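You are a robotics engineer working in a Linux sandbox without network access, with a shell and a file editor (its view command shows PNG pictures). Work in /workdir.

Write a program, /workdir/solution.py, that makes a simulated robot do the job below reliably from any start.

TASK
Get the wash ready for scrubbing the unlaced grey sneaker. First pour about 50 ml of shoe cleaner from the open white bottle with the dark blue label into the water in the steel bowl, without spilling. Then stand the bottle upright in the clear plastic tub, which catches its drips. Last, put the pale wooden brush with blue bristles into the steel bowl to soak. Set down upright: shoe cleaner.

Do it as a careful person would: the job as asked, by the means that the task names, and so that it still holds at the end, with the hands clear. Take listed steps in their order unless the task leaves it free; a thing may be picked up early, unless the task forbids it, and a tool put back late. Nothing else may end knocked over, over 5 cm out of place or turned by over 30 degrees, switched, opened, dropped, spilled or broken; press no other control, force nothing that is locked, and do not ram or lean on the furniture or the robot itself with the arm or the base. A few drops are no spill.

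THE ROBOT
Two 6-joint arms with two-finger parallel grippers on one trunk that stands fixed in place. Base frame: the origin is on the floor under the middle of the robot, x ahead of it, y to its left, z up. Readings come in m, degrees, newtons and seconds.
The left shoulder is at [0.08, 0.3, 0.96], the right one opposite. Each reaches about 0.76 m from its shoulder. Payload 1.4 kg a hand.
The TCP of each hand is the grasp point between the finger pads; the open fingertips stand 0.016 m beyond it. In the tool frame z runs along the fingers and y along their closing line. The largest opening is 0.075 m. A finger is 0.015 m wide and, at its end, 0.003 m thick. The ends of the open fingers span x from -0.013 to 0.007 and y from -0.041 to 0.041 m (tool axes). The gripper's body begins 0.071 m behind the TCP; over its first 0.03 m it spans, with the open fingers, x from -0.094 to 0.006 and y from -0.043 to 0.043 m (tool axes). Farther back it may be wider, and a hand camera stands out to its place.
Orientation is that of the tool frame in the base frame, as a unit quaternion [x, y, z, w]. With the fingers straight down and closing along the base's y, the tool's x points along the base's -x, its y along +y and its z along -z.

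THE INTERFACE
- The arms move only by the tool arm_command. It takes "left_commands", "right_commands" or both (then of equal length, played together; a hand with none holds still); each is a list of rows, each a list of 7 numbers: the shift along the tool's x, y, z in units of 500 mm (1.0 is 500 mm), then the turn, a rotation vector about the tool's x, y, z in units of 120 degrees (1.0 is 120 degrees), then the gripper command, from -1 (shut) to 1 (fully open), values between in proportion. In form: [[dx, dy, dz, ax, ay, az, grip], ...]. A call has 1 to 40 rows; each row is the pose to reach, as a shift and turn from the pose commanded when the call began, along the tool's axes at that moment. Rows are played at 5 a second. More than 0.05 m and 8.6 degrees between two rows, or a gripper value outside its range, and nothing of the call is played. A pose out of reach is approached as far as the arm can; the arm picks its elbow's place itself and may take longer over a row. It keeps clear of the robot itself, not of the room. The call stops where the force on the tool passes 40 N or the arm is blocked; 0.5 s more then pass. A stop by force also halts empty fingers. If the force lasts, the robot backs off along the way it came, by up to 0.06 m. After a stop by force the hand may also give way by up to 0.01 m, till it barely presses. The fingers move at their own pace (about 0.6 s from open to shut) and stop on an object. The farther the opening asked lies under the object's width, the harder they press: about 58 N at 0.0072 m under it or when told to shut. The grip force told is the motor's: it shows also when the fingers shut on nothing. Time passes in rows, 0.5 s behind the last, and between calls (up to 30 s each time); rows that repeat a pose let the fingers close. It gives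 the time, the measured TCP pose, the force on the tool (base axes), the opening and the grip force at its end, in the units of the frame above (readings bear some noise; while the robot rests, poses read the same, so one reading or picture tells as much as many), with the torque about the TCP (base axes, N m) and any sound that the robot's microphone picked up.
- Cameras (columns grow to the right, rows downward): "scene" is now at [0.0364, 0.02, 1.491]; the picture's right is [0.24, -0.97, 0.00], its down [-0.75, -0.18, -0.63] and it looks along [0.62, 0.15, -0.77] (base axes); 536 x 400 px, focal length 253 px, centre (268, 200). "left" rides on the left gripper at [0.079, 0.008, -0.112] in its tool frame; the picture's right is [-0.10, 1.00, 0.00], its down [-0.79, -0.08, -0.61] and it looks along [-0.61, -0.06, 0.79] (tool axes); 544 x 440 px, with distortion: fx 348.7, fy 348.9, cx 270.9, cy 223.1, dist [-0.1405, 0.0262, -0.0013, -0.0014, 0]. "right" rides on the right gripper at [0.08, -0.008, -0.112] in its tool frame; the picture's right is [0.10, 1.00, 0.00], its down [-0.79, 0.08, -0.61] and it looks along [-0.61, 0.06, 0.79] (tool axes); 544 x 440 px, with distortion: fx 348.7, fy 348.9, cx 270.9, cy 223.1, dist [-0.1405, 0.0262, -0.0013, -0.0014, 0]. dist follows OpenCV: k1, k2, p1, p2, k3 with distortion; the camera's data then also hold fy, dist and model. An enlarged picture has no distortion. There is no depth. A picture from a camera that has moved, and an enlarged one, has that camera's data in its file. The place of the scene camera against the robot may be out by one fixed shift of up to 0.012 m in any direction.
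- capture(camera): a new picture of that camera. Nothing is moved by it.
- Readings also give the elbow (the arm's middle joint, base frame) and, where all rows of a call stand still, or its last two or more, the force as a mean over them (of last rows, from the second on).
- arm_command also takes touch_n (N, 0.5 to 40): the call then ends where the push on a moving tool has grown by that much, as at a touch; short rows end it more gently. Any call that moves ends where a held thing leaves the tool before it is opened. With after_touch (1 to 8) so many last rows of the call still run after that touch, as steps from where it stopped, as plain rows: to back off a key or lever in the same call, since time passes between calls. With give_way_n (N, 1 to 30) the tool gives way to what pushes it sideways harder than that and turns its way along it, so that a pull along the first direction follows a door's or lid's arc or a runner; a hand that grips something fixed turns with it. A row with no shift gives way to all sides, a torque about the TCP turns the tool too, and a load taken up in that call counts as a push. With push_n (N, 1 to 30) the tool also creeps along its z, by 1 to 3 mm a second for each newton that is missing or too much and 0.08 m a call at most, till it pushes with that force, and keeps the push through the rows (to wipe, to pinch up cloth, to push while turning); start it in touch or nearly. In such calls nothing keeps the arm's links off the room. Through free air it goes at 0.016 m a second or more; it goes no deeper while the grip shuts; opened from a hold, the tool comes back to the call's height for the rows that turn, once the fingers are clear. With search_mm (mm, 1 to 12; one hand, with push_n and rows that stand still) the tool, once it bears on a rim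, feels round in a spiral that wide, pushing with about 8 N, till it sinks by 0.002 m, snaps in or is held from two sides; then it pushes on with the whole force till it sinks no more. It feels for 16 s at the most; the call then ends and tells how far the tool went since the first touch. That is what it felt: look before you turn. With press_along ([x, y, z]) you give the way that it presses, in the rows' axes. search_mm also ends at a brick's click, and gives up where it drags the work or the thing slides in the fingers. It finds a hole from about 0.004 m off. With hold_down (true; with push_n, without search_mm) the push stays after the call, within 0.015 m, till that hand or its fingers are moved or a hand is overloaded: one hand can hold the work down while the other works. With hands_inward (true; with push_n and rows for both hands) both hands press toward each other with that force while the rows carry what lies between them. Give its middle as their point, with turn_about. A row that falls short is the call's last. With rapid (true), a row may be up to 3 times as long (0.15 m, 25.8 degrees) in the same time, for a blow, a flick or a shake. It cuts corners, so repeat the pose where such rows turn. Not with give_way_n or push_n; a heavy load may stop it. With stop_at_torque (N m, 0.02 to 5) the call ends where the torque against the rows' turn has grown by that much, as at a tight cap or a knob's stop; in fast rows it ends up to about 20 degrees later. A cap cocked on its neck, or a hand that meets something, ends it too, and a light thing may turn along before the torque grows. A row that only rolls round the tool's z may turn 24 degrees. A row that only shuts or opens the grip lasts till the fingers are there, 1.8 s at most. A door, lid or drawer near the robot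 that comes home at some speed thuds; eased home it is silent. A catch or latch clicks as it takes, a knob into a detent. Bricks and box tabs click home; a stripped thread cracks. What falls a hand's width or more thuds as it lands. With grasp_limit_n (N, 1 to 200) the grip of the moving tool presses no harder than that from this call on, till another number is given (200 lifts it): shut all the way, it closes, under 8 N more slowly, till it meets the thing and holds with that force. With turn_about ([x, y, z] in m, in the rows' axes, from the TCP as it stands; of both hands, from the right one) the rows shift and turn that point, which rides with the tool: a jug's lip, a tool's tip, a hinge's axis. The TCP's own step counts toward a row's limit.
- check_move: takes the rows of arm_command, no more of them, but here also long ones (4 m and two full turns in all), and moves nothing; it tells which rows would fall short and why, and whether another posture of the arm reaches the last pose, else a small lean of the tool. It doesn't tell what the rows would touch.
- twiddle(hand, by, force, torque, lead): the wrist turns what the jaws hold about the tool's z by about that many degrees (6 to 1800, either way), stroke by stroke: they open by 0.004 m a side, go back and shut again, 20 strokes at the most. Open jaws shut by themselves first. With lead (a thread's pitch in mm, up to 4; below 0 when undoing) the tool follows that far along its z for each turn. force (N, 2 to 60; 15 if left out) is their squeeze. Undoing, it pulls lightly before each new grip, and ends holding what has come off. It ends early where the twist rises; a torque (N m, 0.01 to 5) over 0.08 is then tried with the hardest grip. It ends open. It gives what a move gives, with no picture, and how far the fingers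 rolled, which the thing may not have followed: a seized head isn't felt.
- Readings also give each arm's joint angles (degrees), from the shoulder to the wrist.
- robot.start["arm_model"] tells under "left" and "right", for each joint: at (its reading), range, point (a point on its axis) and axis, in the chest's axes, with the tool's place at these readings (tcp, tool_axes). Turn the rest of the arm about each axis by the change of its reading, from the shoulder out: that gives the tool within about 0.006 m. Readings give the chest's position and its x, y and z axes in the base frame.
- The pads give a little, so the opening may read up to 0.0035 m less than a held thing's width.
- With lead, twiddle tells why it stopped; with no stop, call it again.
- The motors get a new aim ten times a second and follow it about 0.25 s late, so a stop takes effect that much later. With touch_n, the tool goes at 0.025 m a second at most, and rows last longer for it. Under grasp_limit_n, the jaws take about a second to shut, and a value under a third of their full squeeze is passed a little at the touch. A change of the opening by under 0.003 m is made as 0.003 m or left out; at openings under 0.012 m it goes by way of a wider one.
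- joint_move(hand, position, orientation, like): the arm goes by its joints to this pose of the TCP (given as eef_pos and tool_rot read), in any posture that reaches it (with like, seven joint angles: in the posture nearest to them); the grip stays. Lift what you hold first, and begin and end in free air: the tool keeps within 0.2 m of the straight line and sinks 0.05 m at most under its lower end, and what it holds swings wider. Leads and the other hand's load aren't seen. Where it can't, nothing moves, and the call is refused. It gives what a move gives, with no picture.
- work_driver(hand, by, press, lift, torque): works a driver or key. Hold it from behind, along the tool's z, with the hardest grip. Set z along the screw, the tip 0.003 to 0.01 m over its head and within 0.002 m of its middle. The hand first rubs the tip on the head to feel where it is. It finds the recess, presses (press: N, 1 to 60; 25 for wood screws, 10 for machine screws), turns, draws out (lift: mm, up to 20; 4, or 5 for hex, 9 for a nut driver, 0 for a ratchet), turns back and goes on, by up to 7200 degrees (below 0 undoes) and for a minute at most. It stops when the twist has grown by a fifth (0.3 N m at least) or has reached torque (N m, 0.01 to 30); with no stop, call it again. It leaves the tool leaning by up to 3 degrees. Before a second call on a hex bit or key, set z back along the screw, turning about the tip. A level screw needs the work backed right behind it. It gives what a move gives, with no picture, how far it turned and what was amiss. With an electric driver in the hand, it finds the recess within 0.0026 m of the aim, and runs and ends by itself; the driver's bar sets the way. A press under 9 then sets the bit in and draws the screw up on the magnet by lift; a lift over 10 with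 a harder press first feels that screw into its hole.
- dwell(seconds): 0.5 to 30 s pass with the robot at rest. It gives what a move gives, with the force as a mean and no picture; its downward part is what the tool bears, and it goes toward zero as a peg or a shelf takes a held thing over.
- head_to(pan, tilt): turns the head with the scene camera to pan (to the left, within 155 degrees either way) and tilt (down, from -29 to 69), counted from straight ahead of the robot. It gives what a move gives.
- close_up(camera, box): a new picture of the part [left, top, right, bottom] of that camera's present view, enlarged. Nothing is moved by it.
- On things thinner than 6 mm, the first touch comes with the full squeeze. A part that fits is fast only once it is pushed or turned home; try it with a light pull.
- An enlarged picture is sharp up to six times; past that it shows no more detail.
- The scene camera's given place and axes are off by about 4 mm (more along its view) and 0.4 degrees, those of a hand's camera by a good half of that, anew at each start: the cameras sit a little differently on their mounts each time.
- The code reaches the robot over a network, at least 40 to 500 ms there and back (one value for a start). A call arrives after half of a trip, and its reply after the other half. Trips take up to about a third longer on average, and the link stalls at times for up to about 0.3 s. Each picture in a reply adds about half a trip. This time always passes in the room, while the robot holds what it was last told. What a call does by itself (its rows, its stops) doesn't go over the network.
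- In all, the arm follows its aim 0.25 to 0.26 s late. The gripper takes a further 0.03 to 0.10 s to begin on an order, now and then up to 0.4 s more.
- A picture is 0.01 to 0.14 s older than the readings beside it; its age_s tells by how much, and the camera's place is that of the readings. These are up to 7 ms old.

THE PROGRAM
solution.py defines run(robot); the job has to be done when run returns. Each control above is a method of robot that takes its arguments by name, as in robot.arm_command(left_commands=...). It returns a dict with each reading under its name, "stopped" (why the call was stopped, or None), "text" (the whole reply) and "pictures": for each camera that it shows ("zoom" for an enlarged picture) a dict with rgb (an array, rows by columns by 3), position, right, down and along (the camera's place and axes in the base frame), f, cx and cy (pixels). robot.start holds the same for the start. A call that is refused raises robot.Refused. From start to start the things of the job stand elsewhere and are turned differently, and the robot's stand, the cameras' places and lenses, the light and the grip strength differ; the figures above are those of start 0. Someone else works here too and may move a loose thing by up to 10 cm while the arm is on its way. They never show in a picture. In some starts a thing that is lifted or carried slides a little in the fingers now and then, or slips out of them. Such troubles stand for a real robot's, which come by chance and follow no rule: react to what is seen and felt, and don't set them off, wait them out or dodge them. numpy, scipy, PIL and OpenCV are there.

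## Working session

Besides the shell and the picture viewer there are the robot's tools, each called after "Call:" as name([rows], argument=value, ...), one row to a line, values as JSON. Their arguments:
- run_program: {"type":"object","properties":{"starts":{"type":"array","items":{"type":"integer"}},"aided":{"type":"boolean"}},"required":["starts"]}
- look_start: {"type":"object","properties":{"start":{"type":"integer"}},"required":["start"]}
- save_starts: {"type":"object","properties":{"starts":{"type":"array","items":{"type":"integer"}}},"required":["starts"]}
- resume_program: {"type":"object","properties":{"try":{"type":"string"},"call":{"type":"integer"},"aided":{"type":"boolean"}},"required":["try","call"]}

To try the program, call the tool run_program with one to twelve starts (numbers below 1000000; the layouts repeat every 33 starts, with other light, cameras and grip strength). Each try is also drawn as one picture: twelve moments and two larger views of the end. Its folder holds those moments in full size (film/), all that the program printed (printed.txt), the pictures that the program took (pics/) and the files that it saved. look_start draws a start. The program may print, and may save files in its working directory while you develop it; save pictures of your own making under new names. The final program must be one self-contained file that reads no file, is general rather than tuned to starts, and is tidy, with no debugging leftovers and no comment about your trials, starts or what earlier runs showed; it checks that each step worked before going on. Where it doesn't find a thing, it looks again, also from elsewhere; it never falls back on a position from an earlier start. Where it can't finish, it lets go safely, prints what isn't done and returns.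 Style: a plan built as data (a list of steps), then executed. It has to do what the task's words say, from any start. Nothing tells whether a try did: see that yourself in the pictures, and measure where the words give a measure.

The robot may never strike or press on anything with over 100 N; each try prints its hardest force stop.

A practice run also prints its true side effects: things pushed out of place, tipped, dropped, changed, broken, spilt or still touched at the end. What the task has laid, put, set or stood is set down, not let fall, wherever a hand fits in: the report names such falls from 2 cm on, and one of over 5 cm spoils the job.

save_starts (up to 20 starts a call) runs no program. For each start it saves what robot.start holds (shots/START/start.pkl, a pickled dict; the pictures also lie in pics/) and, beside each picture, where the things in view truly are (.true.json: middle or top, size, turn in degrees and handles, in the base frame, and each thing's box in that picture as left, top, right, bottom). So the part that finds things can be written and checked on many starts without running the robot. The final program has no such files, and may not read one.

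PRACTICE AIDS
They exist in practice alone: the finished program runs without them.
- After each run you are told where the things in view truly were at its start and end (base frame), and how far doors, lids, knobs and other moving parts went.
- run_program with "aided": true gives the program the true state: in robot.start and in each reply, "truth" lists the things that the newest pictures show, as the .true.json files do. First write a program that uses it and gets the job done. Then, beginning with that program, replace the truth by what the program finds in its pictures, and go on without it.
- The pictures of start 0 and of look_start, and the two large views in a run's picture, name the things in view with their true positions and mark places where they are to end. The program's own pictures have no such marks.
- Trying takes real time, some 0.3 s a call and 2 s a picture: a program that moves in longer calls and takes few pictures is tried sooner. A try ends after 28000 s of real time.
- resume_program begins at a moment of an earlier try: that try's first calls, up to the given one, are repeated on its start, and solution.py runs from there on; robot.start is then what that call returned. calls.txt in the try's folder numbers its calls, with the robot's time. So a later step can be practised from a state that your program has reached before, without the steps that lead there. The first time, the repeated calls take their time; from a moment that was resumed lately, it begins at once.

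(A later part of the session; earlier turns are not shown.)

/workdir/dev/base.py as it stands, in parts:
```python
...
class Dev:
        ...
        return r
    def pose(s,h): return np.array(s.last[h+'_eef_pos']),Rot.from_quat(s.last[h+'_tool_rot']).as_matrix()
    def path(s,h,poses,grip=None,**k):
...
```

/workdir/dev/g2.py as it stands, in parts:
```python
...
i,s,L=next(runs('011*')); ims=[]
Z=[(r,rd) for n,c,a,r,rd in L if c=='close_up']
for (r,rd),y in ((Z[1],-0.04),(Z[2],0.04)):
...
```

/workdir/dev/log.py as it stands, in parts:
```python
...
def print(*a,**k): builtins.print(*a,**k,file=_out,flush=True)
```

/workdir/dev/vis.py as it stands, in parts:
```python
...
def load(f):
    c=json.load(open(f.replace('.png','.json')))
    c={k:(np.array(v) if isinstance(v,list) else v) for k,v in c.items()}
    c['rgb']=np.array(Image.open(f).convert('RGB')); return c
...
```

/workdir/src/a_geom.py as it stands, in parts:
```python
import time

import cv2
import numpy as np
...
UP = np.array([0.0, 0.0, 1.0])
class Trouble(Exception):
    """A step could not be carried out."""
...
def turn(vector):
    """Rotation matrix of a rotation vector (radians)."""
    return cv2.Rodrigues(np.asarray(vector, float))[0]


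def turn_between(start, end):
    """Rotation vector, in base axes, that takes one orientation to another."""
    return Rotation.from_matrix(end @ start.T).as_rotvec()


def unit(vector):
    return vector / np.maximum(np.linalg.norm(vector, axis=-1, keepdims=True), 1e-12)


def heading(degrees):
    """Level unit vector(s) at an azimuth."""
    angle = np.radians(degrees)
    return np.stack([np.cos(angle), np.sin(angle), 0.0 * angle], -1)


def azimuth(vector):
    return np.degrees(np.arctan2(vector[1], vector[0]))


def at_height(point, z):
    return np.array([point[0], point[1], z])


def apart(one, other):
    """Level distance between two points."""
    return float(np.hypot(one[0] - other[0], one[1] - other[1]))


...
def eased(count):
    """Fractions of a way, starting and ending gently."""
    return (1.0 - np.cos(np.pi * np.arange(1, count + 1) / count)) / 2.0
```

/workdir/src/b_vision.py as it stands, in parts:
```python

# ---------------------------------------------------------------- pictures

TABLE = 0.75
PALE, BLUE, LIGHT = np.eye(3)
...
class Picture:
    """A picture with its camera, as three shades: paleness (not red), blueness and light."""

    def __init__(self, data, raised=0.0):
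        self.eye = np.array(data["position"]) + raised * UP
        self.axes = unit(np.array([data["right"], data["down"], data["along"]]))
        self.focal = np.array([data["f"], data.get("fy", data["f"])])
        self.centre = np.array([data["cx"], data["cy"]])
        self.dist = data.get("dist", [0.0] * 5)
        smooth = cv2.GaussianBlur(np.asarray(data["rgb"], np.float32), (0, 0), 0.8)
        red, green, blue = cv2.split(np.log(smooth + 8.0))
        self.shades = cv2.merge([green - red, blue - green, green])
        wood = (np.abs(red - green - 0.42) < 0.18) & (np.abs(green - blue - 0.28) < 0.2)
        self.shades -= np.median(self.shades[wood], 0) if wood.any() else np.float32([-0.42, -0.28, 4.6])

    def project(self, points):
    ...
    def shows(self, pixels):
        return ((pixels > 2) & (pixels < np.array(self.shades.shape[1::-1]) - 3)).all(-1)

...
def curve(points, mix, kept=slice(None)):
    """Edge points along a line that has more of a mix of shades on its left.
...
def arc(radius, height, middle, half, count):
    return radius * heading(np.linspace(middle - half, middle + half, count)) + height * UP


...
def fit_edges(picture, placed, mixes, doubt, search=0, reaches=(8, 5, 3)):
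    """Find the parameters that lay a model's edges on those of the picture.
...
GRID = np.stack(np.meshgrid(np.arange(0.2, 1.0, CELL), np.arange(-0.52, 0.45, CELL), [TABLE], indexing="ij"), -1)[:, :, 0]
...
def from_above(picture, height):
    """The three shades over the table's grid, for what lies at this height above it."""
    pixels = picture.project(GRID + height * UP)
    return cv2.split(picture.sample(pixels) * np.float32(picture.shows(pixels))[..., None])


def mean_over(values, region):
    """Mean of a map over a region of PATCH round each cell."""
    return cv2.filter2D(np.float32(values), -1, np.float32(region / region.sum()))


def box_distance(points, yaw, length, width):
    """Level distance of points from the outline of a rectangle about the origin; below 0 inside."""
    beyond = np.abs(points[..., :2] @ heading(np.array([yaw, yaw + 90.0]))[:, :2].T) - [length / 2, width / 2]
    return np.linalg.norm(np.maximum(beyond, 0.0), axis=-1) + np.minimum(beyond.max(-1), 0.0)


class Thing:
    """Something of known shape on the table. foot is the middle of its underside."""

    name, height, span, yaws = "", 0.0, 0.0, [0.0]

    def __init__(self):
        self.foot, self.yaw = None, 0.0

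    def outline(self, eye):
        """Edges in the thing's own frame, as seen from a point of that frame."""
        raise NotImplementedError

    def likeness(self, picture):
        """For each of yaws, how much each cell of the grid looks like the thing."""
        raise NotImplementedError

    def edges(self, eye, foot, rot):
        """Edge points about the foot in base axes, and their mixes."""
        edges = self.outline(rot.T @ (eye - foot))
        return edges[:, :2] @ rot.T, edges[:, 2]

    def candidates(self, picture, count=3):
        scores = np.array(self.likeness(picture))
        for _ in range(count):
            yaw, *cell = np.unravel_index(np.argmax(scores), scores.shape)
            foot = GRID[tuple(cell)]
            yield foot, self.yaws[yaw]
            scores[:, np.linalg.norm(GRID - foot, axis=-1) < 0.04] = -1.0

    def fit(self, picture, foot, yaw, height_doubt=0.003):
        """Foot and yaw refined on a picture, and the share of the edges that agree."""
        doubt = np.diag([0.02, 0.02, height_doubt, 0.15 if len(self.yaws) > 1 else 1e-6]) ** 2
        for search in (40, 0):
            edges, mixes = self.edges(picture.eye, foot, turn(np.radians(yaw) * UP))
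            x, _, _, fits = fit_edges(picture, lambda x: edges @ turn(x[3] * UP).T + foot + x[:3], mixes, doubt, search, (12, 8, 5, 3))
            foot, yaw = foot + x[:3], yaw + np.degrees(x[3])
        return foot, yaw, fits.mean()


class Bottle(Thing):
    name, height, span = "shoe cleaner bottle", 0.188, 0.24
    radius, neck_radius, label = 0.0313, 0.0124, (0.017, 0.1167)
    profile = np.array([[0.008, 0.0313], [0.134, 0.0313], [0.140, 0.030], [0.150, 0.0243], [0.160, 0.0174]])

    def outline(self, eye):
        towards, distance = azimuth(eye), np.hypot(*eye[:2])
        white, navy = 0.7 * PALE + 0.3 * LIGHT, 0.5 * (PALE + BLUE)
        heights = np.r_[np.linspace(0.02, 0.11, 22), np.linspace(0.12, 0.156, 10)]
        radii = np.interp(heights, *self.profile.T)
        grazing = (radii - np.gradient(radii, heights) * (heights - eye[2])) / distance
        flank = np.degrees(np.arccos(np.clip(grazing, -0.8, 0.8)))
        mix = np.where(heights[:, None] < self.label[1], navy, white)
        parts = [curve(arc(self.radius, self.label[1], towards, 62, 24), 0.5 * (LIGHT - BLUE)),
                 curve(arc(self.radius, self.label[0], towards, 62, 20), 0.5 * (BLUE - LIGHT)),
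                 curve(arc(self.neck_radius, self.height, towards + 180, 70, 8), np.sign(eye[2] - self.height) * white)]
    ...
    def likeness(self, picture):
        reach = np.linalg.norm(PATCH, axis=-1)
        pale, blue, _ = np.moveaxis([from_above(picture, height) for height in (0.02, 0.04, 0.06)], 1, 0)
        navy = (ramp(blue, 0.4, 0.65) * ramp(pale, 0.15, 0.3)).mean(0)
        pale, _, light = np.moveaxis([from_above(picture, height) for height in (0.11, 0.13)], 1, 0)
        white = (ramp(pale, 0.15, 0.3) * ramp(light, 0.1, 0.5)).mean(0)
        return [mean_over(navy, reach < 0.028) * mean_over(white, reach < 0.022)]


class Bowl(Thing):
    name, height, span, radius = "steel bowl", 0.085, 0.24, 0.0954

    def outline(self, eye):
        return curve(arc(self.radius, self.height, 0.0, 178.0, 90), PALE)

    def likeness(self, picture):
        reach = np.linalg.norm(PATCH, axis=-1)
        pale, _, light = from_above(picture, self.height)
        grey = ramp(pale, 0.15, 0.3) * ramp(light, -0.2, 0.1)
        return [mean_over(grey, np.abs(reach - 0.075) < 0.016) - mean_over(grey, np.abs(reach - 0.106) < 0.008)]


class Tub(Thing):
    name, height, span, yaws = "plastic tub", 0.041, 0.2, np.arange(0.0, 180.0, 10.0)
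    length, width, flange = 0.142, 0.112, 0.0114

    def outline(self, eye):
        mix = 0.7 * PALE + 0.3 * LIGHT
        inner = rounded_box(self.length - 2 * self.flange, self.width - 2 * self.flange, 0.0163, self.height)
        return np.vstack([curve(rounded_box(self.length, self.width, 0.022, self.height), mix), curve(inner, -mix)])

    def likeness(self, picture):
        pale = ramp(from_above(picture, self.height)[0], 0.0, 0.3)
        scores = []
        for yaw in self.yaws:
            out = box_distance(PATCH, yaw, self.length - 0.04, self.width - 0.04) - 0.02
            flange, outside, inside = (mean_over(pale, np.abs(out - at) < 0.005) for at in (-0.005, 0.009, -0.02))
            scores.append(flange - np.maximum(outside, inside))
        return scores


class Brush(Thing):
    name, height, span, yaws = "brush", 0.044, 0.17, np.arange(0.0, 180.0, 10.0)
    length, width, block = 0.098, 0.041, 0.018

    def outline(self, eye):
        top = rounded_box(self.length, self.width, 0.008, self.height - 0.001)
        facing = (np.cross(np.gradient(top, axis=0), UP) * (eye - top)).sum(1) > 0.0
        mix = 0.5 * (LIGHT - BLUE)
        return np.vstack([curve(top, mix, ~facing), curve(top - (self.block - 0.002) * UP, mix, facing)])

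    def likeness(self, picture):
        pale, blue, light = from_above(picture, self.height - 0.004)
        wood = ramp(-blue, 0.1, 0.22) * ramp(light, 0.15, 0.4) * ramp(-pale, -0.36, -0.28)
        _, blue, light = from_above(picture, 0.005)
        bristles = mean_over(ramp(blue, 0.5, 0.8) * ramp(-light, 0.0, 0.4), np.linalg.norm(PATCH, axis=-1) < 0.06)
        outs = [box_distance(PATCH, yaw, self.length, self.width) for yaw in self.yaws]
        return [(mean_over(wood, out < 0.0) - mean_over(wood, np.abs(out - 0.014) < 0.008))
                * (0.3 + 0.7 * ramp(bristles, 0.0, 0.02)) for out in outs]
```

View /workdir/pics/a.png

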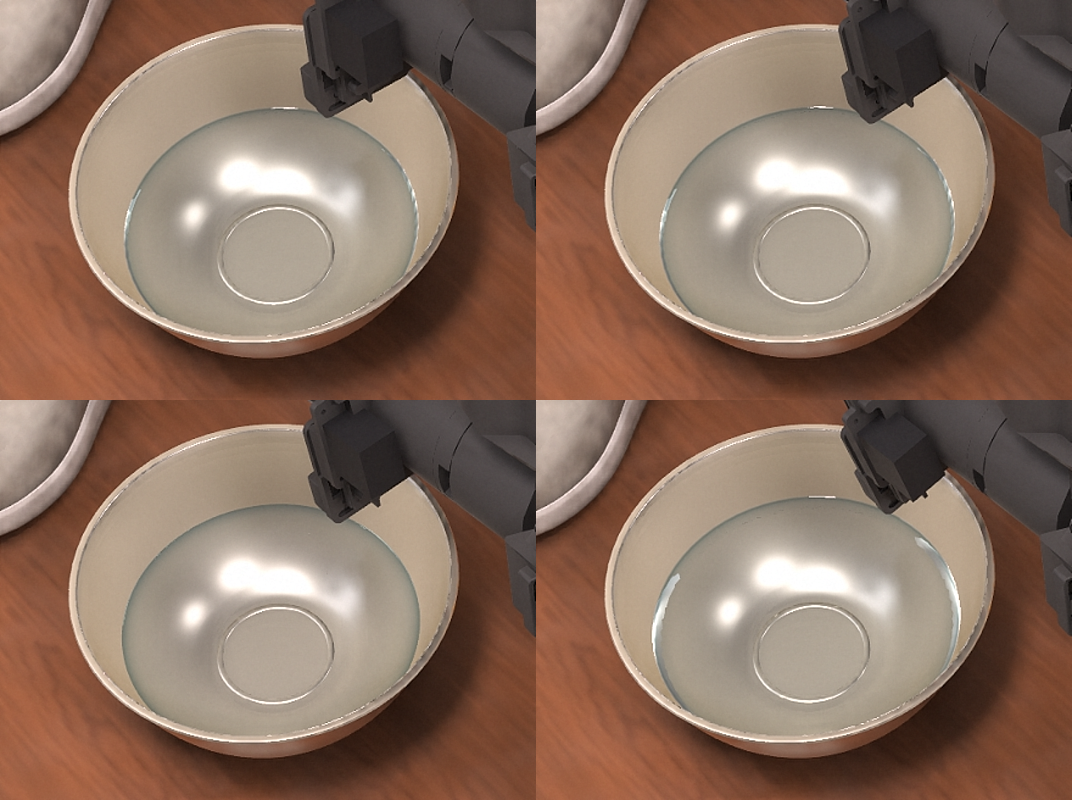

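```bash
cd /workdir; python3 - <<'E'
s=open('src/a_geom.py').read()
s=s.replace('''import time

import cv2''','''"""Pour shoe cleaner into the bowl, stand the bottle in the tub, and put the brush in to soak."""
from collections import namedtuple
from itertools import product

import cv2''')
s=s.replace('''def unit(vector):''','''def yawed(degrees):
    return turn(np.radians(degrees) * UP)


def unit(vector):''')
s+='''

def solid(out, above):
    """Distance from a prism, given the distances beyond its side and its top; below 0 inside."""
    return np.hypot(np.maximum(out, 0.0), np.maximum(above, 0.0)) + np.minimum(np.maximum(out, above), 0.0)


def box_distance(points, yaw, length, width):
    """Level distance of points from a rectangle about the origin; below 0 inside."""
    along, across = (np.abs(points[..., :2] @ heading(yaw + angle)[:2]) for angle in (0.0, 90.0))
    return solid(along - length / 2, across - width / 2)


def placed_balls(balls, origin, rot):
    """Balls (x, y, z, radius) taken from their own frame to the one it is placed in."""
    return np.c_[balls[:, :3] @ rot.T + origin, balls[:, 3]]


def in_sight(eye, points, balls):
    """Which points no ball hides from the eye."""
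    rays, centres = points - eye, balls[:, :3] - eye
    nearest = np.clip(rays @ centres.T / (rays ** 2).sum(1)[:, None], 0.0, 1.0)
    return (np.linalg.norm(nearest[..., None] * rays[:, None] - centres, axis=-1) > balls[:, 3]).all(1)
'''
open('src/a_geom.py','w').write(s)

s=open('src/b_vision.py').read()
a=s.index('def box_distance'); b=s.index('class Thing:')
s=s[:a]+s[b:]
s=s.replace('''    def __init__(self, data, raised=0.0):
        self.eye = np.array(data["position"]) + raised * UP
        self.axes = unit(np.array([data["right"], data["down"], data["along"]]))
''','''    def __init__(self, data, shift, rot=np.eye(3)):
        self.eye = rot @ data["position"] + shift
        self.axes = unit(np.array([data["right"], data["down"], data["along"]])) @ rot.T
''').replace('''"""A picture with its camera, as three shades: paleness (not red), blueness and light."""''','''"""A picture as three shades against the table's wood: paleness (not red), blueness and light.

    shift and rot correct the camera's given place.
    """''')
a=s.index('class Thing:'); b=s.index('class Bottle')
s=s[:a]+'''class Thing:
    """Something of known shape on the table. foot is the middle of its underside."""

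    name, height, span, yaws = "", 0.0, 0.0, [0.0]
    balls = np.zeros((0, 4))

    def __init__(self):
        self.foot, self.yaw = None, 0.0

    def outline(self, eye):
        """Edges in the thing's own frame, as seen from a point of that frame."""
        raise NotImplementedError

    def likeness(self, picture):
        """For each of yaws, how much each cell of the grid looks like the thing."""
        raise NotImplementedError

    def distance(self, points):
        """Distance of points from the thing's surface."""
        raise NotImplementedError

    def edges(self, eye, foot, rot, screens):
        """Edge points about the foot in base axes that no screen hides, their mixes, and their share of all."""
        edges = self.outline(rot.T @ (eye - foot))
        shown = in_sight(eye, edges[:, 0] @ rot.T + foot, screens)
        return edges[shown, :2] @ rot.T, edges[shown, 2], shown.mean()

    def candidates(self, picture, count=3):
        scores = np.array(self.likeness(picture))
        for _ in range(count):
            yaw, *cell = np.unravel_index(np.argmax(scores), scores.shape)
            foot = GRID[tuple(cell)]
            yield foot, self.yaws[yaw]
            scores[:, np.linalg.norm(GRID - foot, axis=-1) < 0.04] = -1.0

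    def fit(self, picture, foot, yaw, screens, search=40, height_doubt=0.003):
        """Foot and yaw refined on a picture; None unless enough of the outline is seen and agrees."""
        doubt = np.diag([0.02, 0.02, height_doubt, 0.15 if len(self.yaws) > 1 else 1e-6]) ** 2
        for search, reaches in ((search, (12, 8, 5)), (0, (5, 3, 3))):
            edges, mixes, shown = self.edges(picture.eye, foot, yawed(yaw), screens)
            if shown < 0.25:
                return None
            x, _, seen, fits = fit_edges(picture, lambda x: edges @ turn(x[3] * UP).T + foot + x[:3],
                                         mixes, doubt, search, reaches)
            foot, yaw = foot + x[:3], yaw + np.degrees(x[3])
        return (foot, yaw) if fits.sum() > 0.55 * seen.sum() and shown * fits.mean() > 0.22 else None


'''+s[b:]
s=s.replace('''[0.160, 0.0174]])
''','''[0.160, 0.0174]])
    balls = np.array([[0.0, 0.0, height, 0.031] for height in np.linspace(0.03, 0.128, 6)] + [[0.0, 0.0, 0.174, 0.016]]
                     + [[*(0.024 * heading(angle) + 0.007 * UP), 0.008] for angle in range(0, 360, 45)])
    weight, centre = 2.5, 0.07 * UP
''')
s=s.replace('''mean_over(white, reach < 0.022)]
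''','''mean_over(white, reach < 0.022)]

    def distance(self, points):
        out, up = np.linalg.norm((points - self.foot)[:, :2], axis=1), points[:, 2] - self.foot[2]
        return np.minimum(solid(out - self.radius, up - 0.148), solid(out - 0.016, up - self.height))
''')
s=s.replace('''0.085, 0.24, 0.0954
''','''0.085, 0.24, 0.0954
    wall = np.array([[0.04, 0.002], [0.051, 0.009], [0.062, 0.02], [0.075, 0.04], [0.084, 0.057], [0.094, 0.085]])
''')
s=s.replace('''np.abs(reach - 0.106) < 0.008)]
''','''np.abs(reach - 0.106) < 0.008)]

    def radius_at(self, height):
        return np.interp(height, self.wall[:, 1], self.wall[:, 0])

    def distance(self, points):
        out, up = np.linalg.norm((points - self.foot)[:, :2], axis=1), points[:, 2] - self.foot[2]
        heights = np.linspace(self.wall[0, 1], self.height, 30)
        return np.hypot(out[:, None] - self.radius_at(heights), up[:, None] - heights).min(1) - 0.002

    def water(self, picture, foot, screens):
        """Millilitres of water, from where its edge meets the far wall; None if that is not seen."""
        rim = curve(arc(1.0, 0.0, azimuth(foot - picture.eye), 105.0, 150), PALE + BLUE)

        def edge(x):
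            return rim[:, :2] * self.radius_at(0.04 + x[0]) + foot + (0.04 + x[0]) * UP

        rim = rim[in_sight(picture.eye, edge([0.0])[:, 0], screens)]
        if len(rim) < 30:
            return None
        x, _, _, fits = fit_edges(picture, edge, rim[:, 2], np.array([[0.01 ** 2]]), 0, (20, 12, 8, 5, 3, 3))
        heights = np.linspace(0.0, 0.04 + x[0], 200)
        return 1e6 * np.pi * np.mean(self.radius_at(heights) ** 2) * heights[-1] if fits.mean() > 0.4 else None
''')
s=s.replace('''        return scores

''','''        return scores

    def distance(self, points):
        return solid(box_distance(points - self.foot, self.yaw, self.length, self.width),
                     points[:, 2] - self.foot[2] - self.height)

''')
s=s.replace('''0.098, 0.041, 0.018
''','''0.098, 0.041, 0.018
    balls = np.array([[x, 0.0, 0.022, 0.022] for x in (-0.028, 0.0, 0.028)]
                     + [[x, y, z, 0.007] for x, y, z in product((-0.042, 0.042), (-0.0135, 0.0135), (0.007, 0.037))])
    weight, centre = 0.5, 0.03 * UP
''')
s+='''
    distance = Tub.distance
'''
open('src/b_vision.py','w').write(s)
E
cat > src/c_arm.py <<'E'


# ---------------------------------------------------------------- the arms

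JOINTS = [0, 1, 3, 4, 5, 6]
SHOULDER, ELBOW, ROLL = np.eye(6)[[1, 2, 5]]
ROLL_AXIS = np.array([-0.044, 0.0, 0.0])
MOTOR_GIVE = 1.0 / np.array([80.0, 80.0, 80.0, 10.0, 10.0, 10.0])    # rad per N m
LINK_GIVE = np.array([0.002, 0.002, 0.002, 0.008, 0.008, 0.008])     # rad per N m
FRICTION = np.radians([0.2, 0.75, 0.55, 0.6, 0.15, 0.15])            # half dead band
OFFSET_DOUBT = np.r_[np.radians([1.0, 1.5, 1.0, 1.3, 1.6, 2.2]), 0.008, 0.008, 0.004]
OFFSET_DRIFT = np.r_[np.radians([0.12, 0.15, 0.15, 0.3, 0.3, 0.3]), 0.0005, 0.0005, 0.0005]
STRAIGHTEST_ELBOW = np.radians(24.0)
WIDEST = 0.075

# The hand as balls (x, y, z, radius) in tool axes; a finger's y counts from its pad.
FINGER = np.array([[0.0, 0.002, 0.008, 0.009], [-0.006, 0.003, -0.008, 0.012], [-0.01, 0.006, -0.027, 0.016],
                   [0.0, 0.011, -0.052, 0.015], [-0.028, 0.011, -0.05, 0.015], [-0.054, 0.011, -0.058, 0.014],
                   [-0.078, 0.011, -0.064, 0.014]])
PALM = np.array([[x, y, -0.088, 0.021] for x, y in product((-0.012, -0.044, -0.076), (-0.027, 0.0, 0.027))]
                + [[-0.044, 0.0, -0.115, 0.04], [-0.044, 0.0, -0.15, 0.038]])
CAMERA = np.array([[0.02, 0.0, -0.115, 0.01], [0.038, 0.0, -0.117, 0.01], [0.056, 0.0, -0.119, 0.01],
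                   [0.088, 0.0, -0.122, 0.022]])

Hold = namedtuple("Hold", "thing foot rot width")    # a thing's pose in tool axes, and the fingers' opening


class Link:
    """The robot's controls, with the newest readings kept."""

    def __init__(self, robot):
        self.robot = robot
        self.readings = robot.start

    def call(self, control, **arguments):
        try:
            reply = getattr(self.robot, control)(**arguments)
        except self.robot.Refused as refusal:
            raise Trouble(f"{control} was refused: {refusal}") from refusal
        if "time" in reply:
            self.readings = reply
        return reply


class Arm:
    """One soft arm.

    Three sets of joint angles are told apart: those commanded, those the motors read
    (behind the command by friction and load), and those of the links (off the readings by
    flex and by offsets that the hand's camera measures). Poses given and returned are the links'.
    """

    def __init__(self, link, side):
        self.link, self.side = link, side
        start = link.robot.start
        model, chest = start["arm_model"][side], np.array(start["chest position"])
        self.home = np.radians(model["at"])[JOINTS]
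        self.limits = np.radians(model["range"])[JOINTS] + np.radians([3.0, -3.0])
        self.limits[2, 0] = STRAIGHTEST_ELBOW
        self.pivots = np.array(model["point"])[JOINTS] + chest
        self.axes = unit(np.array(model["axis"])[JOINTS])
        self.home_tcp = np.array(model["tcp"]) + chest
        self.home_rot = Rotation.from_matrix(np.array(model["tool_axes"]).T).as_matrix()
        self.base = at_height(self.pivots[0], 0.0)
        self.command, self.grip, self.hold, self.adrift = self.home.copy(), 1.0, None, False
        self.offsets = np.zeros(9)    # of each joint, then of the base against the scene camera
        self.offset_doubt = np.diag(OFFSET_DOUBT ** 2)
        self.lag = np.r_[0.0, FRICTION, np.zeros(6)]    # load in N, each joint's friction, each joint's bias
        self.lag_doubt = np.diag(np.r_[0.0, 0.25 * FRICTION, 0.5 * FRICTION] ** 2)

    # readings

    def read(self, name):
        return self.link.readings[f"{self.side}_{name}"]

    @property
    def motors(self):
        return np.radians(self.read("joint angles"))[JOINTS]

    @property
    def joints(self):
        return self.motors + self.offsets[:6] + LINK_GIVE * self.lag[0] * self.levers(self.motors)

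    @property
    def pose(self):
        return self.chain(self.joints)[:2]

    # shape

    def chain(self, joints):
        """TCP, tool axes, joint points and joint axes at these angles."""
        rot, shift = np.eye(3), self.offsets[6:]
        pivots, axes = np.empty((6, 3)), np.empty((6, 3))
        for i in range(6):
            pivots[i], axes[i] = rot @ self.pivots[i] + shift, rot @ self.axes[i]
            rot = rot @ turn(self.axes[i] * (joints[i] - self.home[i]))
            shift = pivots[i] - rot @ self.pivots[i]
        return rot @ self.home_tcp + shift, rot @ self.home_rot, pivots, axes

    def solve(self, tcp, rot, joints=None):
        """Link angles for a pose, near the given ones; None if out of reach."""
        joints, worst = self.home if joints is None else joints, np.inf
        for count in range(30):
            now, now_rot, pivots, axes = self.chain(joints)
            miss = np.r_[tcp - now, 0.3 * cv2.Rodrigues(rot @ now_rot.T)[0].ravel()]
            if np.linalg.norm(miss) < 1e-4:
                return joints
            if count > 6 and np.linalg.norm(miss) > 0.97 * worst:
                break
            worst = np.linalg.norm(miss)
            jacobian = np.vstack([np.cross(axes, now - pivots).T, 0.3 * axes.T])
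            step = jacobian.T @ np.linalg.solve(jacobian @ jacobian.T + 1e-6 * np.eye(6), miss)
            joints = np.clip(joints + step * min(1.0, 0.5 / np.abs(step).max()), *self.limits.T)
        return None

    def bearing(self, point):
        """Azimuth of a point from this arm's base."""
        return azimuth(point - self.base)

    def balls(self, joints, opening=WIDEST, camera=True):
        """The hand and forearm as balls in the base frame."""
        tcp, rot, pivots, _ = self.chain(joints)
        finger = FINGER + [0.0, opening / 2, 0.0, 0.0]
        hand = np.vstack([finger, finger * [1, -1, 1, 1], PALM] + [CAMERA] * camera)
        links = np.vstack([np.linspace(pivots[2], pivots[3], 6), pivots[4]])
        return np.vstack([placed_balls(hand, tcp, rot), np.c_[links, np.full(7, 0.05)]])

    def held_pose(self, joints, hold=None):
        """Foot and axes of a held thing."""
        hold, (tcp, rot) = hold or self.hold, self.chain(joints)[:2]
        return tcp + rot @ hold.foot, rot @ hold.rot

    def clearance(self, path, things, hold=None, opening=WIDEST):
        """The least gap along a path between the arm, with what it holds, and the things or the table."""
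        balls = np.vstack([self.balls(joints, hold.width if hold else opening) for joints in path])
        gap = (balls[:, 2] - balls[:, 3]).min() - TABLE
        if hold:
            balls = np.vstack([balls] + [placed_balls(hold.thing.balls, *self.held_pose(j, hold)) for j in path])
        return min([gap] + [(thing.distance(balls[:, :3]) - balls[:, 3]).min() for thing in things])

    def path_through(self, poses, joints=None, step=0.015):
        """Link angles along straight lines through poses, from the first of them; None if out of reach."""
        path = [self.solve(*poses[0], joints)]
        for (begin, begin_rot), (end, end_rot) in zip(poses, poses[1:]):
            spin = turn_between(begin_rot, end_rot)
            for part in eased(int(1.3 * max(np.linalg.norm(end - begin), 0.25 * np.linalg.norm(spin)) / step) + 2):
                if path[-1] is None:
                    return None
                path.append(self.solve(begin + (end - begin) * part, turn(spin * part) @ begin_rot, path[-1]))
        return None if path[-1] is None else path

    # the motors' lag

    def levers(self, joints):
        """Torque on each joint of one newton of load."""
        if self.hold is None:
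            return np.zeros(6)
        tcp, rot, pivots, axes = self.chain(joints)
        centre = tcp + rot @ (self.hold.foot + self.hold.rot @ self.hold.thing.centre)
        return (np.cross(centre - pivots, -UP) * axes).sum(1)

    def expect_load(self, weight, doubt=0.0):
        self.lag[0] = weight
        self.lag_doubt[0, :] = self.lag_doubt[:, 0] = 0.0
        self.lag_doubt[0, 0] = doubt ** 2

    def lag_terms(self, motors, ways):
        return np.c_[MOTOR_GIVE * self.levers(motors), -np.diag(ways), np.eye(6)]

    def learn_lag(self, terms, seen):
        """Kalman update of the lag from the joints that have just moved."""
        moved = np.diag(terms[:, 1:7]) != 0
        terms, seen = terms[moved], seen[moved]
        self.lag_doubt[7:, 7:] += np.diag((0.15 * FRICTION) ** 2)
        noise = np.diag((0.12 * FRICTION[moved] + 0.001) ** 2)
        gain = self.lag_doubt @ terms.T @ np.linalg.inv(terms @ self.lag_doubt @ terms.T + noise)
        self.lag += gain @ (seen - terms @ self.lag)
        self.lag_doubt -= gain @ terms @ self.lag_doubt

    # moving

    def send(self, commands):
        """Play commanded joint angles as rows."""
        steps, last = [], self.command
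        for command in commands:
            (a, rot_a), (b, rot_b) = self.chain(last)[:2], self.chain(command)[:2]
            parts = 1 + int(max(np.linalg.norm(b - a) / 0.046, np.linalg.norm(turn_between(rot_a, rot_b)) / 0.14))
            steps += [last + (command - last) * (k + 1) / parts for k in range(parts)]
            last = command
        for chunk in np.array_split(np.array(steps), (len(steps) + 39) // 40):
            origin, frame = self.chain(self.command)[:2]
            rows = []
            for command in chunk:
                tcp, rot = self.chain(command)[:2]
                rows.append([*map(float, frame.T @ (tcp - origin) / 0.5),
                             *map(float, frame.T @ turn_between(frame, rot) / np.radians(120.0)), self.grip])
            stopped = self.link.call("arm_command", **{f"{self.side}_commands": rows})["stopped"]
            self.command = chunk[-1]
            if stopped:
                self.command, self.adrift = self.motors, True
                raise Trouble(f"the {self.side} arm was stopped: {stopped}")

    def follow(self, path, free=True):
        """Go through link angles, leading each motor by its expected lag.

        The last row drops the lead for friction, so that the joints rest without strain.
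        Only a move through free air teaches anything about the lag.
        """
        commands, ways, turning = [], np.zeros(6), self.motors
        for joints in path:
            motors = joints - self.offsets[:6] - LINK_GIVE * self.lag[0] * self.levers(joints)
            going = np.abs(motors - turning) > 0.001
            ways = np.where(going, np.sign(motors - turning), ways)
            turning = np.where(going, motors, turning)
            terms = self.lag_terms(motors, ways)
            commands.append(motors - terms @ self.lag)
        self.send(commands + [commands[-1]] * 2 + [motors - self.lag_terms(motors, np.zeros(6)) @ self.lag])
        if free:
            self.learn_lag(terms, self.motors - commands[-1])

    def move(self, *poses, speed=0.12, free=True):
        """Go along straight lines through poses."""
        joints = np.clip(self.joints, *self.limits.T)
        path = self.path_through([self.chain(joints)[:2], *poses], joints, speed / 5.0)
        if path is None:
            raise Trouble(f"the {self.side} arm cannot reach there")
        self.follow(path[1:], free)

    def settle(self, tcp, rot, within, speed=0.06):
        """Go to a pose, and correct while the hand has come to rest too far from it."""
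        for _ in range(3):
            if np.linalg.norm(self.pose[0] - tcp) > within:
                self.move((tcp, rot), speed=speed)

    def travel(self, goal, things):
        """Swing the empty hand to link angles, raising the shoulder as far as the things in between need."""
        start = self.joints
        parts = eased(int(np.abs(goal - start).max() / 0.075) + 4)
        paths = [[start + (goal - start) * part - SHOULDER * lift * np.sin(np.pi * part) for part in parts]
                 for lift in np.radians([0.0, 6.0, 12.0, 20.0, 30.0])]
        self.follow(max(paths, key=lambda path: min(self.clearance(path, things), 0.05)))

    def resume(self):
        """After a stop the commanded pose is unknown; an absolute move to where the hand is fixes it."""
        tcp, rot = self.chain(self.motors)[:2]
        self.command, self.adrift = self.motors, False
        self.link.call("joint_move", hand=self.side, position=list(map(float, tcp - self.offsets[6:])),
                       orientation=list(map(float, Rotation.from_matrix(rot).as_quat())), like=self.read("joint angles"))
        self.lag[7:] = 0.0

    def set_opening(self, opening):
        self.grip = float(2.0 * opening / WIDEST - 1.0)
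        self.send([self.command] * 5)
E
cat > src/d_eyes.py <<'E'


# ---------------------------------------------------------------- seeing

WORK_AREA, WORK_SPAN = np.array([0.57, -0.02, TABLE + 0.05]), 0.74


class Eyes:
    """Keeps the places of the things, and the arms' offsets, in step with the cameras."""

    def __init__(self, link, arms, things):
        self.link, self.arms, self.things = link, arms, things
        self.view, self.raised = None, 0.0
        self.bare = np.zeros(GRID.shape[:2], bool)

    @property
    def standing(self):
        """The things that have been found and are in no hand."""
        held = [arm.hold.thing for arm in self.arms if arm.hold]
        return [thing for thing in self.things if thing.foot is not None and thing not in held]

    def screens(self, thing, looking=None):
        """Balls for all that may hide a thing."""
        balls = [arm.balls(arm.joints, arm.read("width"), arm is not looking) for arm in self.arms]
        balls += [placed_balls(arm.hold.thing.balls, *arm.held_pose(arm.joints))
                  for arm in self.arms if arm.hold and arm.hold.thing is not thing]
        balls += [placed_balls(other.balls, other.foot, yawed(other.yaw)) for other in self.standing if other is not thing]
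        return np.vstack(balls)

    # the scene camera

    def face(self, pan):
        self.link.call("head_to", pan=pan, tilt=50.0)
        self.view = Picture(self.link.call("capture", camera="scene")["pictures"]["scene"], np.zeros(3))

    def zoom(self, centre, span):
        """An enlarged picture, span metres high, round a point."""
        centre, size = centre - self.raised * UP, np.array(self.view.shades.shape[1::-1], float)
        half = size / 2 * min(1.0, self.view.focal[1] * span / ((centre - self.view.eye) @ self.view.axes[2]) / size[1])
        middle = np.clip(self.view.project(centre), half, size - half)
        reply = self.link.call("close_up", camera="scene", box=list(map(float, [*(middle - half), *(middle + half)])))
        return Picture(reply["pictures"]["zoom"], self.raised * UP)

    def close_look(self, thing, foot):
        return self.zoom(foot + thing.height / 2 * UP, thing.span)

    def calibrate(self, ruler):
        """Correct the scene camera's height from how large a thing of known size looks."""
        for foot, yaw in ruler.candidates(self.zoom(WORK_AREA, WORK_SPAN)):
            found = ruler.fit(self.close_look(ruler, foot), foot, yaw, self.screens(ruler), height_doubt=0.02)
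            if found:
                self.raised += TABLE - found[0][2]
                return

    def locate(self, thing, picture):
        """Search a picture for a thing, and measure the likely places in close-ups."""
        for foot, yaw in thing.candidates(picture):
            found = thing.fit(self.close_look(thing, foot), foot, yaw, self.screens(thing))
            if found:
                thing.foot, thing.yaw = at_height(found[0], TABLE), found[1]
                return True
        return False

    def survey(self, things):
        """Look whether things are still where they were, and find those that are not; returns the latter.

        A thing that should show but does not is left without a place.
        """
        wide, changed = self.zoom(WORK_AREA, WORK_SPAN), []
        pale, blue, light = from_above(wide, 0.0)
        self.bare |= (np.abs(pale) < 0.13) & (np.abs(blue) < 0.15) & (np.abs(light) < 0.6) & wide.shows(wide.project(GRID))
        for thing in things:
            foot, yaw, screens = thing.foot, thing.yaw, self.screens(thing)
            found = foot is not None and thing.fit(wide, foot, yaw, screens, search=16)
            if found and apart(found[0], foot) < 0.007 and abs(found[1] - yaw) < 6.0:
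                continue
            if not self.locate(thing, wide) and foot is not None and thing.edges(wide.eye, foot, yawed(yaw), screens)[2] > 0.6:
                thing.foot = None
            if foot is None or thing.foot is None or apart(thing.foot, foot) > 0.007:
                changed.append(thing)
        return changed

    def water(self, bowl):
        """Millilitres in the bowl, or None if they cannot be read where the bowl should be."""
        picture, screens = self.zoom(bowl.foot + 0.06 * UP, 0.21), self.screens(bowl)
        found = bowl.fit(picture, bowl.foot, 0.0, screens, height_doubt=0.02)
        return bowl.water(picture, found[0], screens) if found and apart(found[0], bowl.foot) < 0.015 else None

    # the hands' cameras

    def through_hand(self, arm):
        tcp, rot = arm.pose
        rot = rot @ Rotation.from_quat(arm.read("tool_rot")).as_matrix().T
        return Picture(self.link.call("capture", camera=arm.side)["pictures"][arm.side], tcp - rot @ arm.read("eef_pos"), rot)

    def sight(self, arm, target):
        """Correct the arm's offsets, and the target's place, from all the things that its camera shows."""
        picture, things, joints, (seen_from, seen_rot) = self.through_hand(arm), self.standing, arm.joints, arm.pose
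        parts = [thing.edges(picture.eye, thing.foot, yawed(thing.yaw), self.screens(thing, arm)) for thing in things]
        edges, mixes = np.vstack([part[0] for part in parts]), np.vstack([part[1] for part in parts])
        owner = np.repeat(np.arange(len(things)), [len(part[0]) for part in parts])
        points, swing = edges + np.array([thing.foot for thing in things])[owner, None], np.cross(UP, edges)
        doubt = np.diag(np.r_[OFFSET_DRIFT, [0.002, 0.002, 0.001, 0.015] * len(things)] ** 2)
        doubt[:9, :9] += arm.offset_doubt

        def placed(x):
            tcp, rot = arm.chain(joints + x[:6])[:2]
            slack = x[9:].reshape(-1, 4)[owner, None]
            return (points + slack[..., :3] + slack[..., 3:] * swing - tcp - x[6:9]) @ rot @ seen_rot.T + seen_from

        x, known, seen, fits = fit_edges(picture, placed, mixes, doubt, 60, (16, 12, 8, 5, 3, 3))
        own = owner == things.index(target)
        if fits[own].sum() < max(20, 0.4 * seen[own].sum()) or x @ np.linalg.solve(doubt, x) > 50.0:
            raise Trouble(f"the {target.name} is not where it was")
        arm.offsets, arm.offset_doubt = arm.offsets + x[:9], known[:9, :9]
        slack = x[9:].reshape(-1, 4)[things.index(target)]
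        target.foot, target.yaw = target.foot + slack[:3], target.yaw + np.degrees(slack[3])

    def sight_held(self, arm):
        """Measure how a held thing has slid and pivoted between the pads."""
        picture, hold, (tcp, rot) = self.through_hand(arm), arm.hold, arm.pose
        foot, held_rot = arm.held_pose(arm.joints)
        edges, mixes, _ = hold.thing.edges(picture.eye, foot, held_rot, self.screens(hold.thing, arm))
        points = (edges + foot - tcp) @ rot
        doubt = np.diag([0.008, 0.002, 0.005, 0.02, 0.1, 0.02]) ** 2
        x, _, seen, fits = fit_edges(picture, lambda x: (points @ turn(x[3:]).T + x[:3]) @ rot.T + tcp,
                                     mixes, doubt, 60, (24, 16, 12, 8, 5, 3, 3))
        if fits.sum() > max(15, 0.4 * seen.sum()):
            arm.hold = hold._replace(foot=turn(x[3:]) @ hold.foot + x[:3], rot=turn(x[3:]) @ hold.rot)
E
python3 - <<'E'
import pickle,numpy as np
s=pickle.load(open('/workdir/shots/0/start.pkl','rb')); m=s['arm_model']['right']
for k in m: print(k,np.round(m[k],3).tolist() if not isinstance(m[k],(str,dict)) else m[k])
E
```

```text
at [0.13, 26.82, 0.0, 93.22, 60.54, 90.43, -0.3]
range [[-148.0, 173.0], [-88.0, 118.0], [0.0, 0.0], [2.0, 175.0], [-88.0, 88.0], [2.0, 178.0], [-118.0, 118.0]]
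point [[0.06, -0.3, -0.041], [0.08, -0.3, 0.0], [0.08, -0.3, 0.0], [0.199, -0.3, 0.236], [0.441, -0.299, 0.165], [0.48, -0.299, 0.09], [0.44, -0.299, 0.056]]
axis [[0.0, 0.0, 1.0], [-0.002, 1.0, 0.0], [0.0, 0.0, 0.0], [-0.002, 1.0, 0.0], [-0.002, 1.0, 0.0], [-1.0, -0.002, 0.01], [-0.01, -0.008, -1.0]]Traceback (most recent call last):
  File "<stdin>", line 3, in <module>
    return _wrapfunc(a, 'round', decimals=decimals, out=out)
    return _wrapit(obj, method, *args, **kwds)
    result = getattr(arr, method)(*args, **kwds)
numpy._core._exceptions._UFuncOutputCastingError: Cannot cast ufunc 'multiply' output from dtype('float64') to dtype('bool') with casting rule 'same_kind'
```

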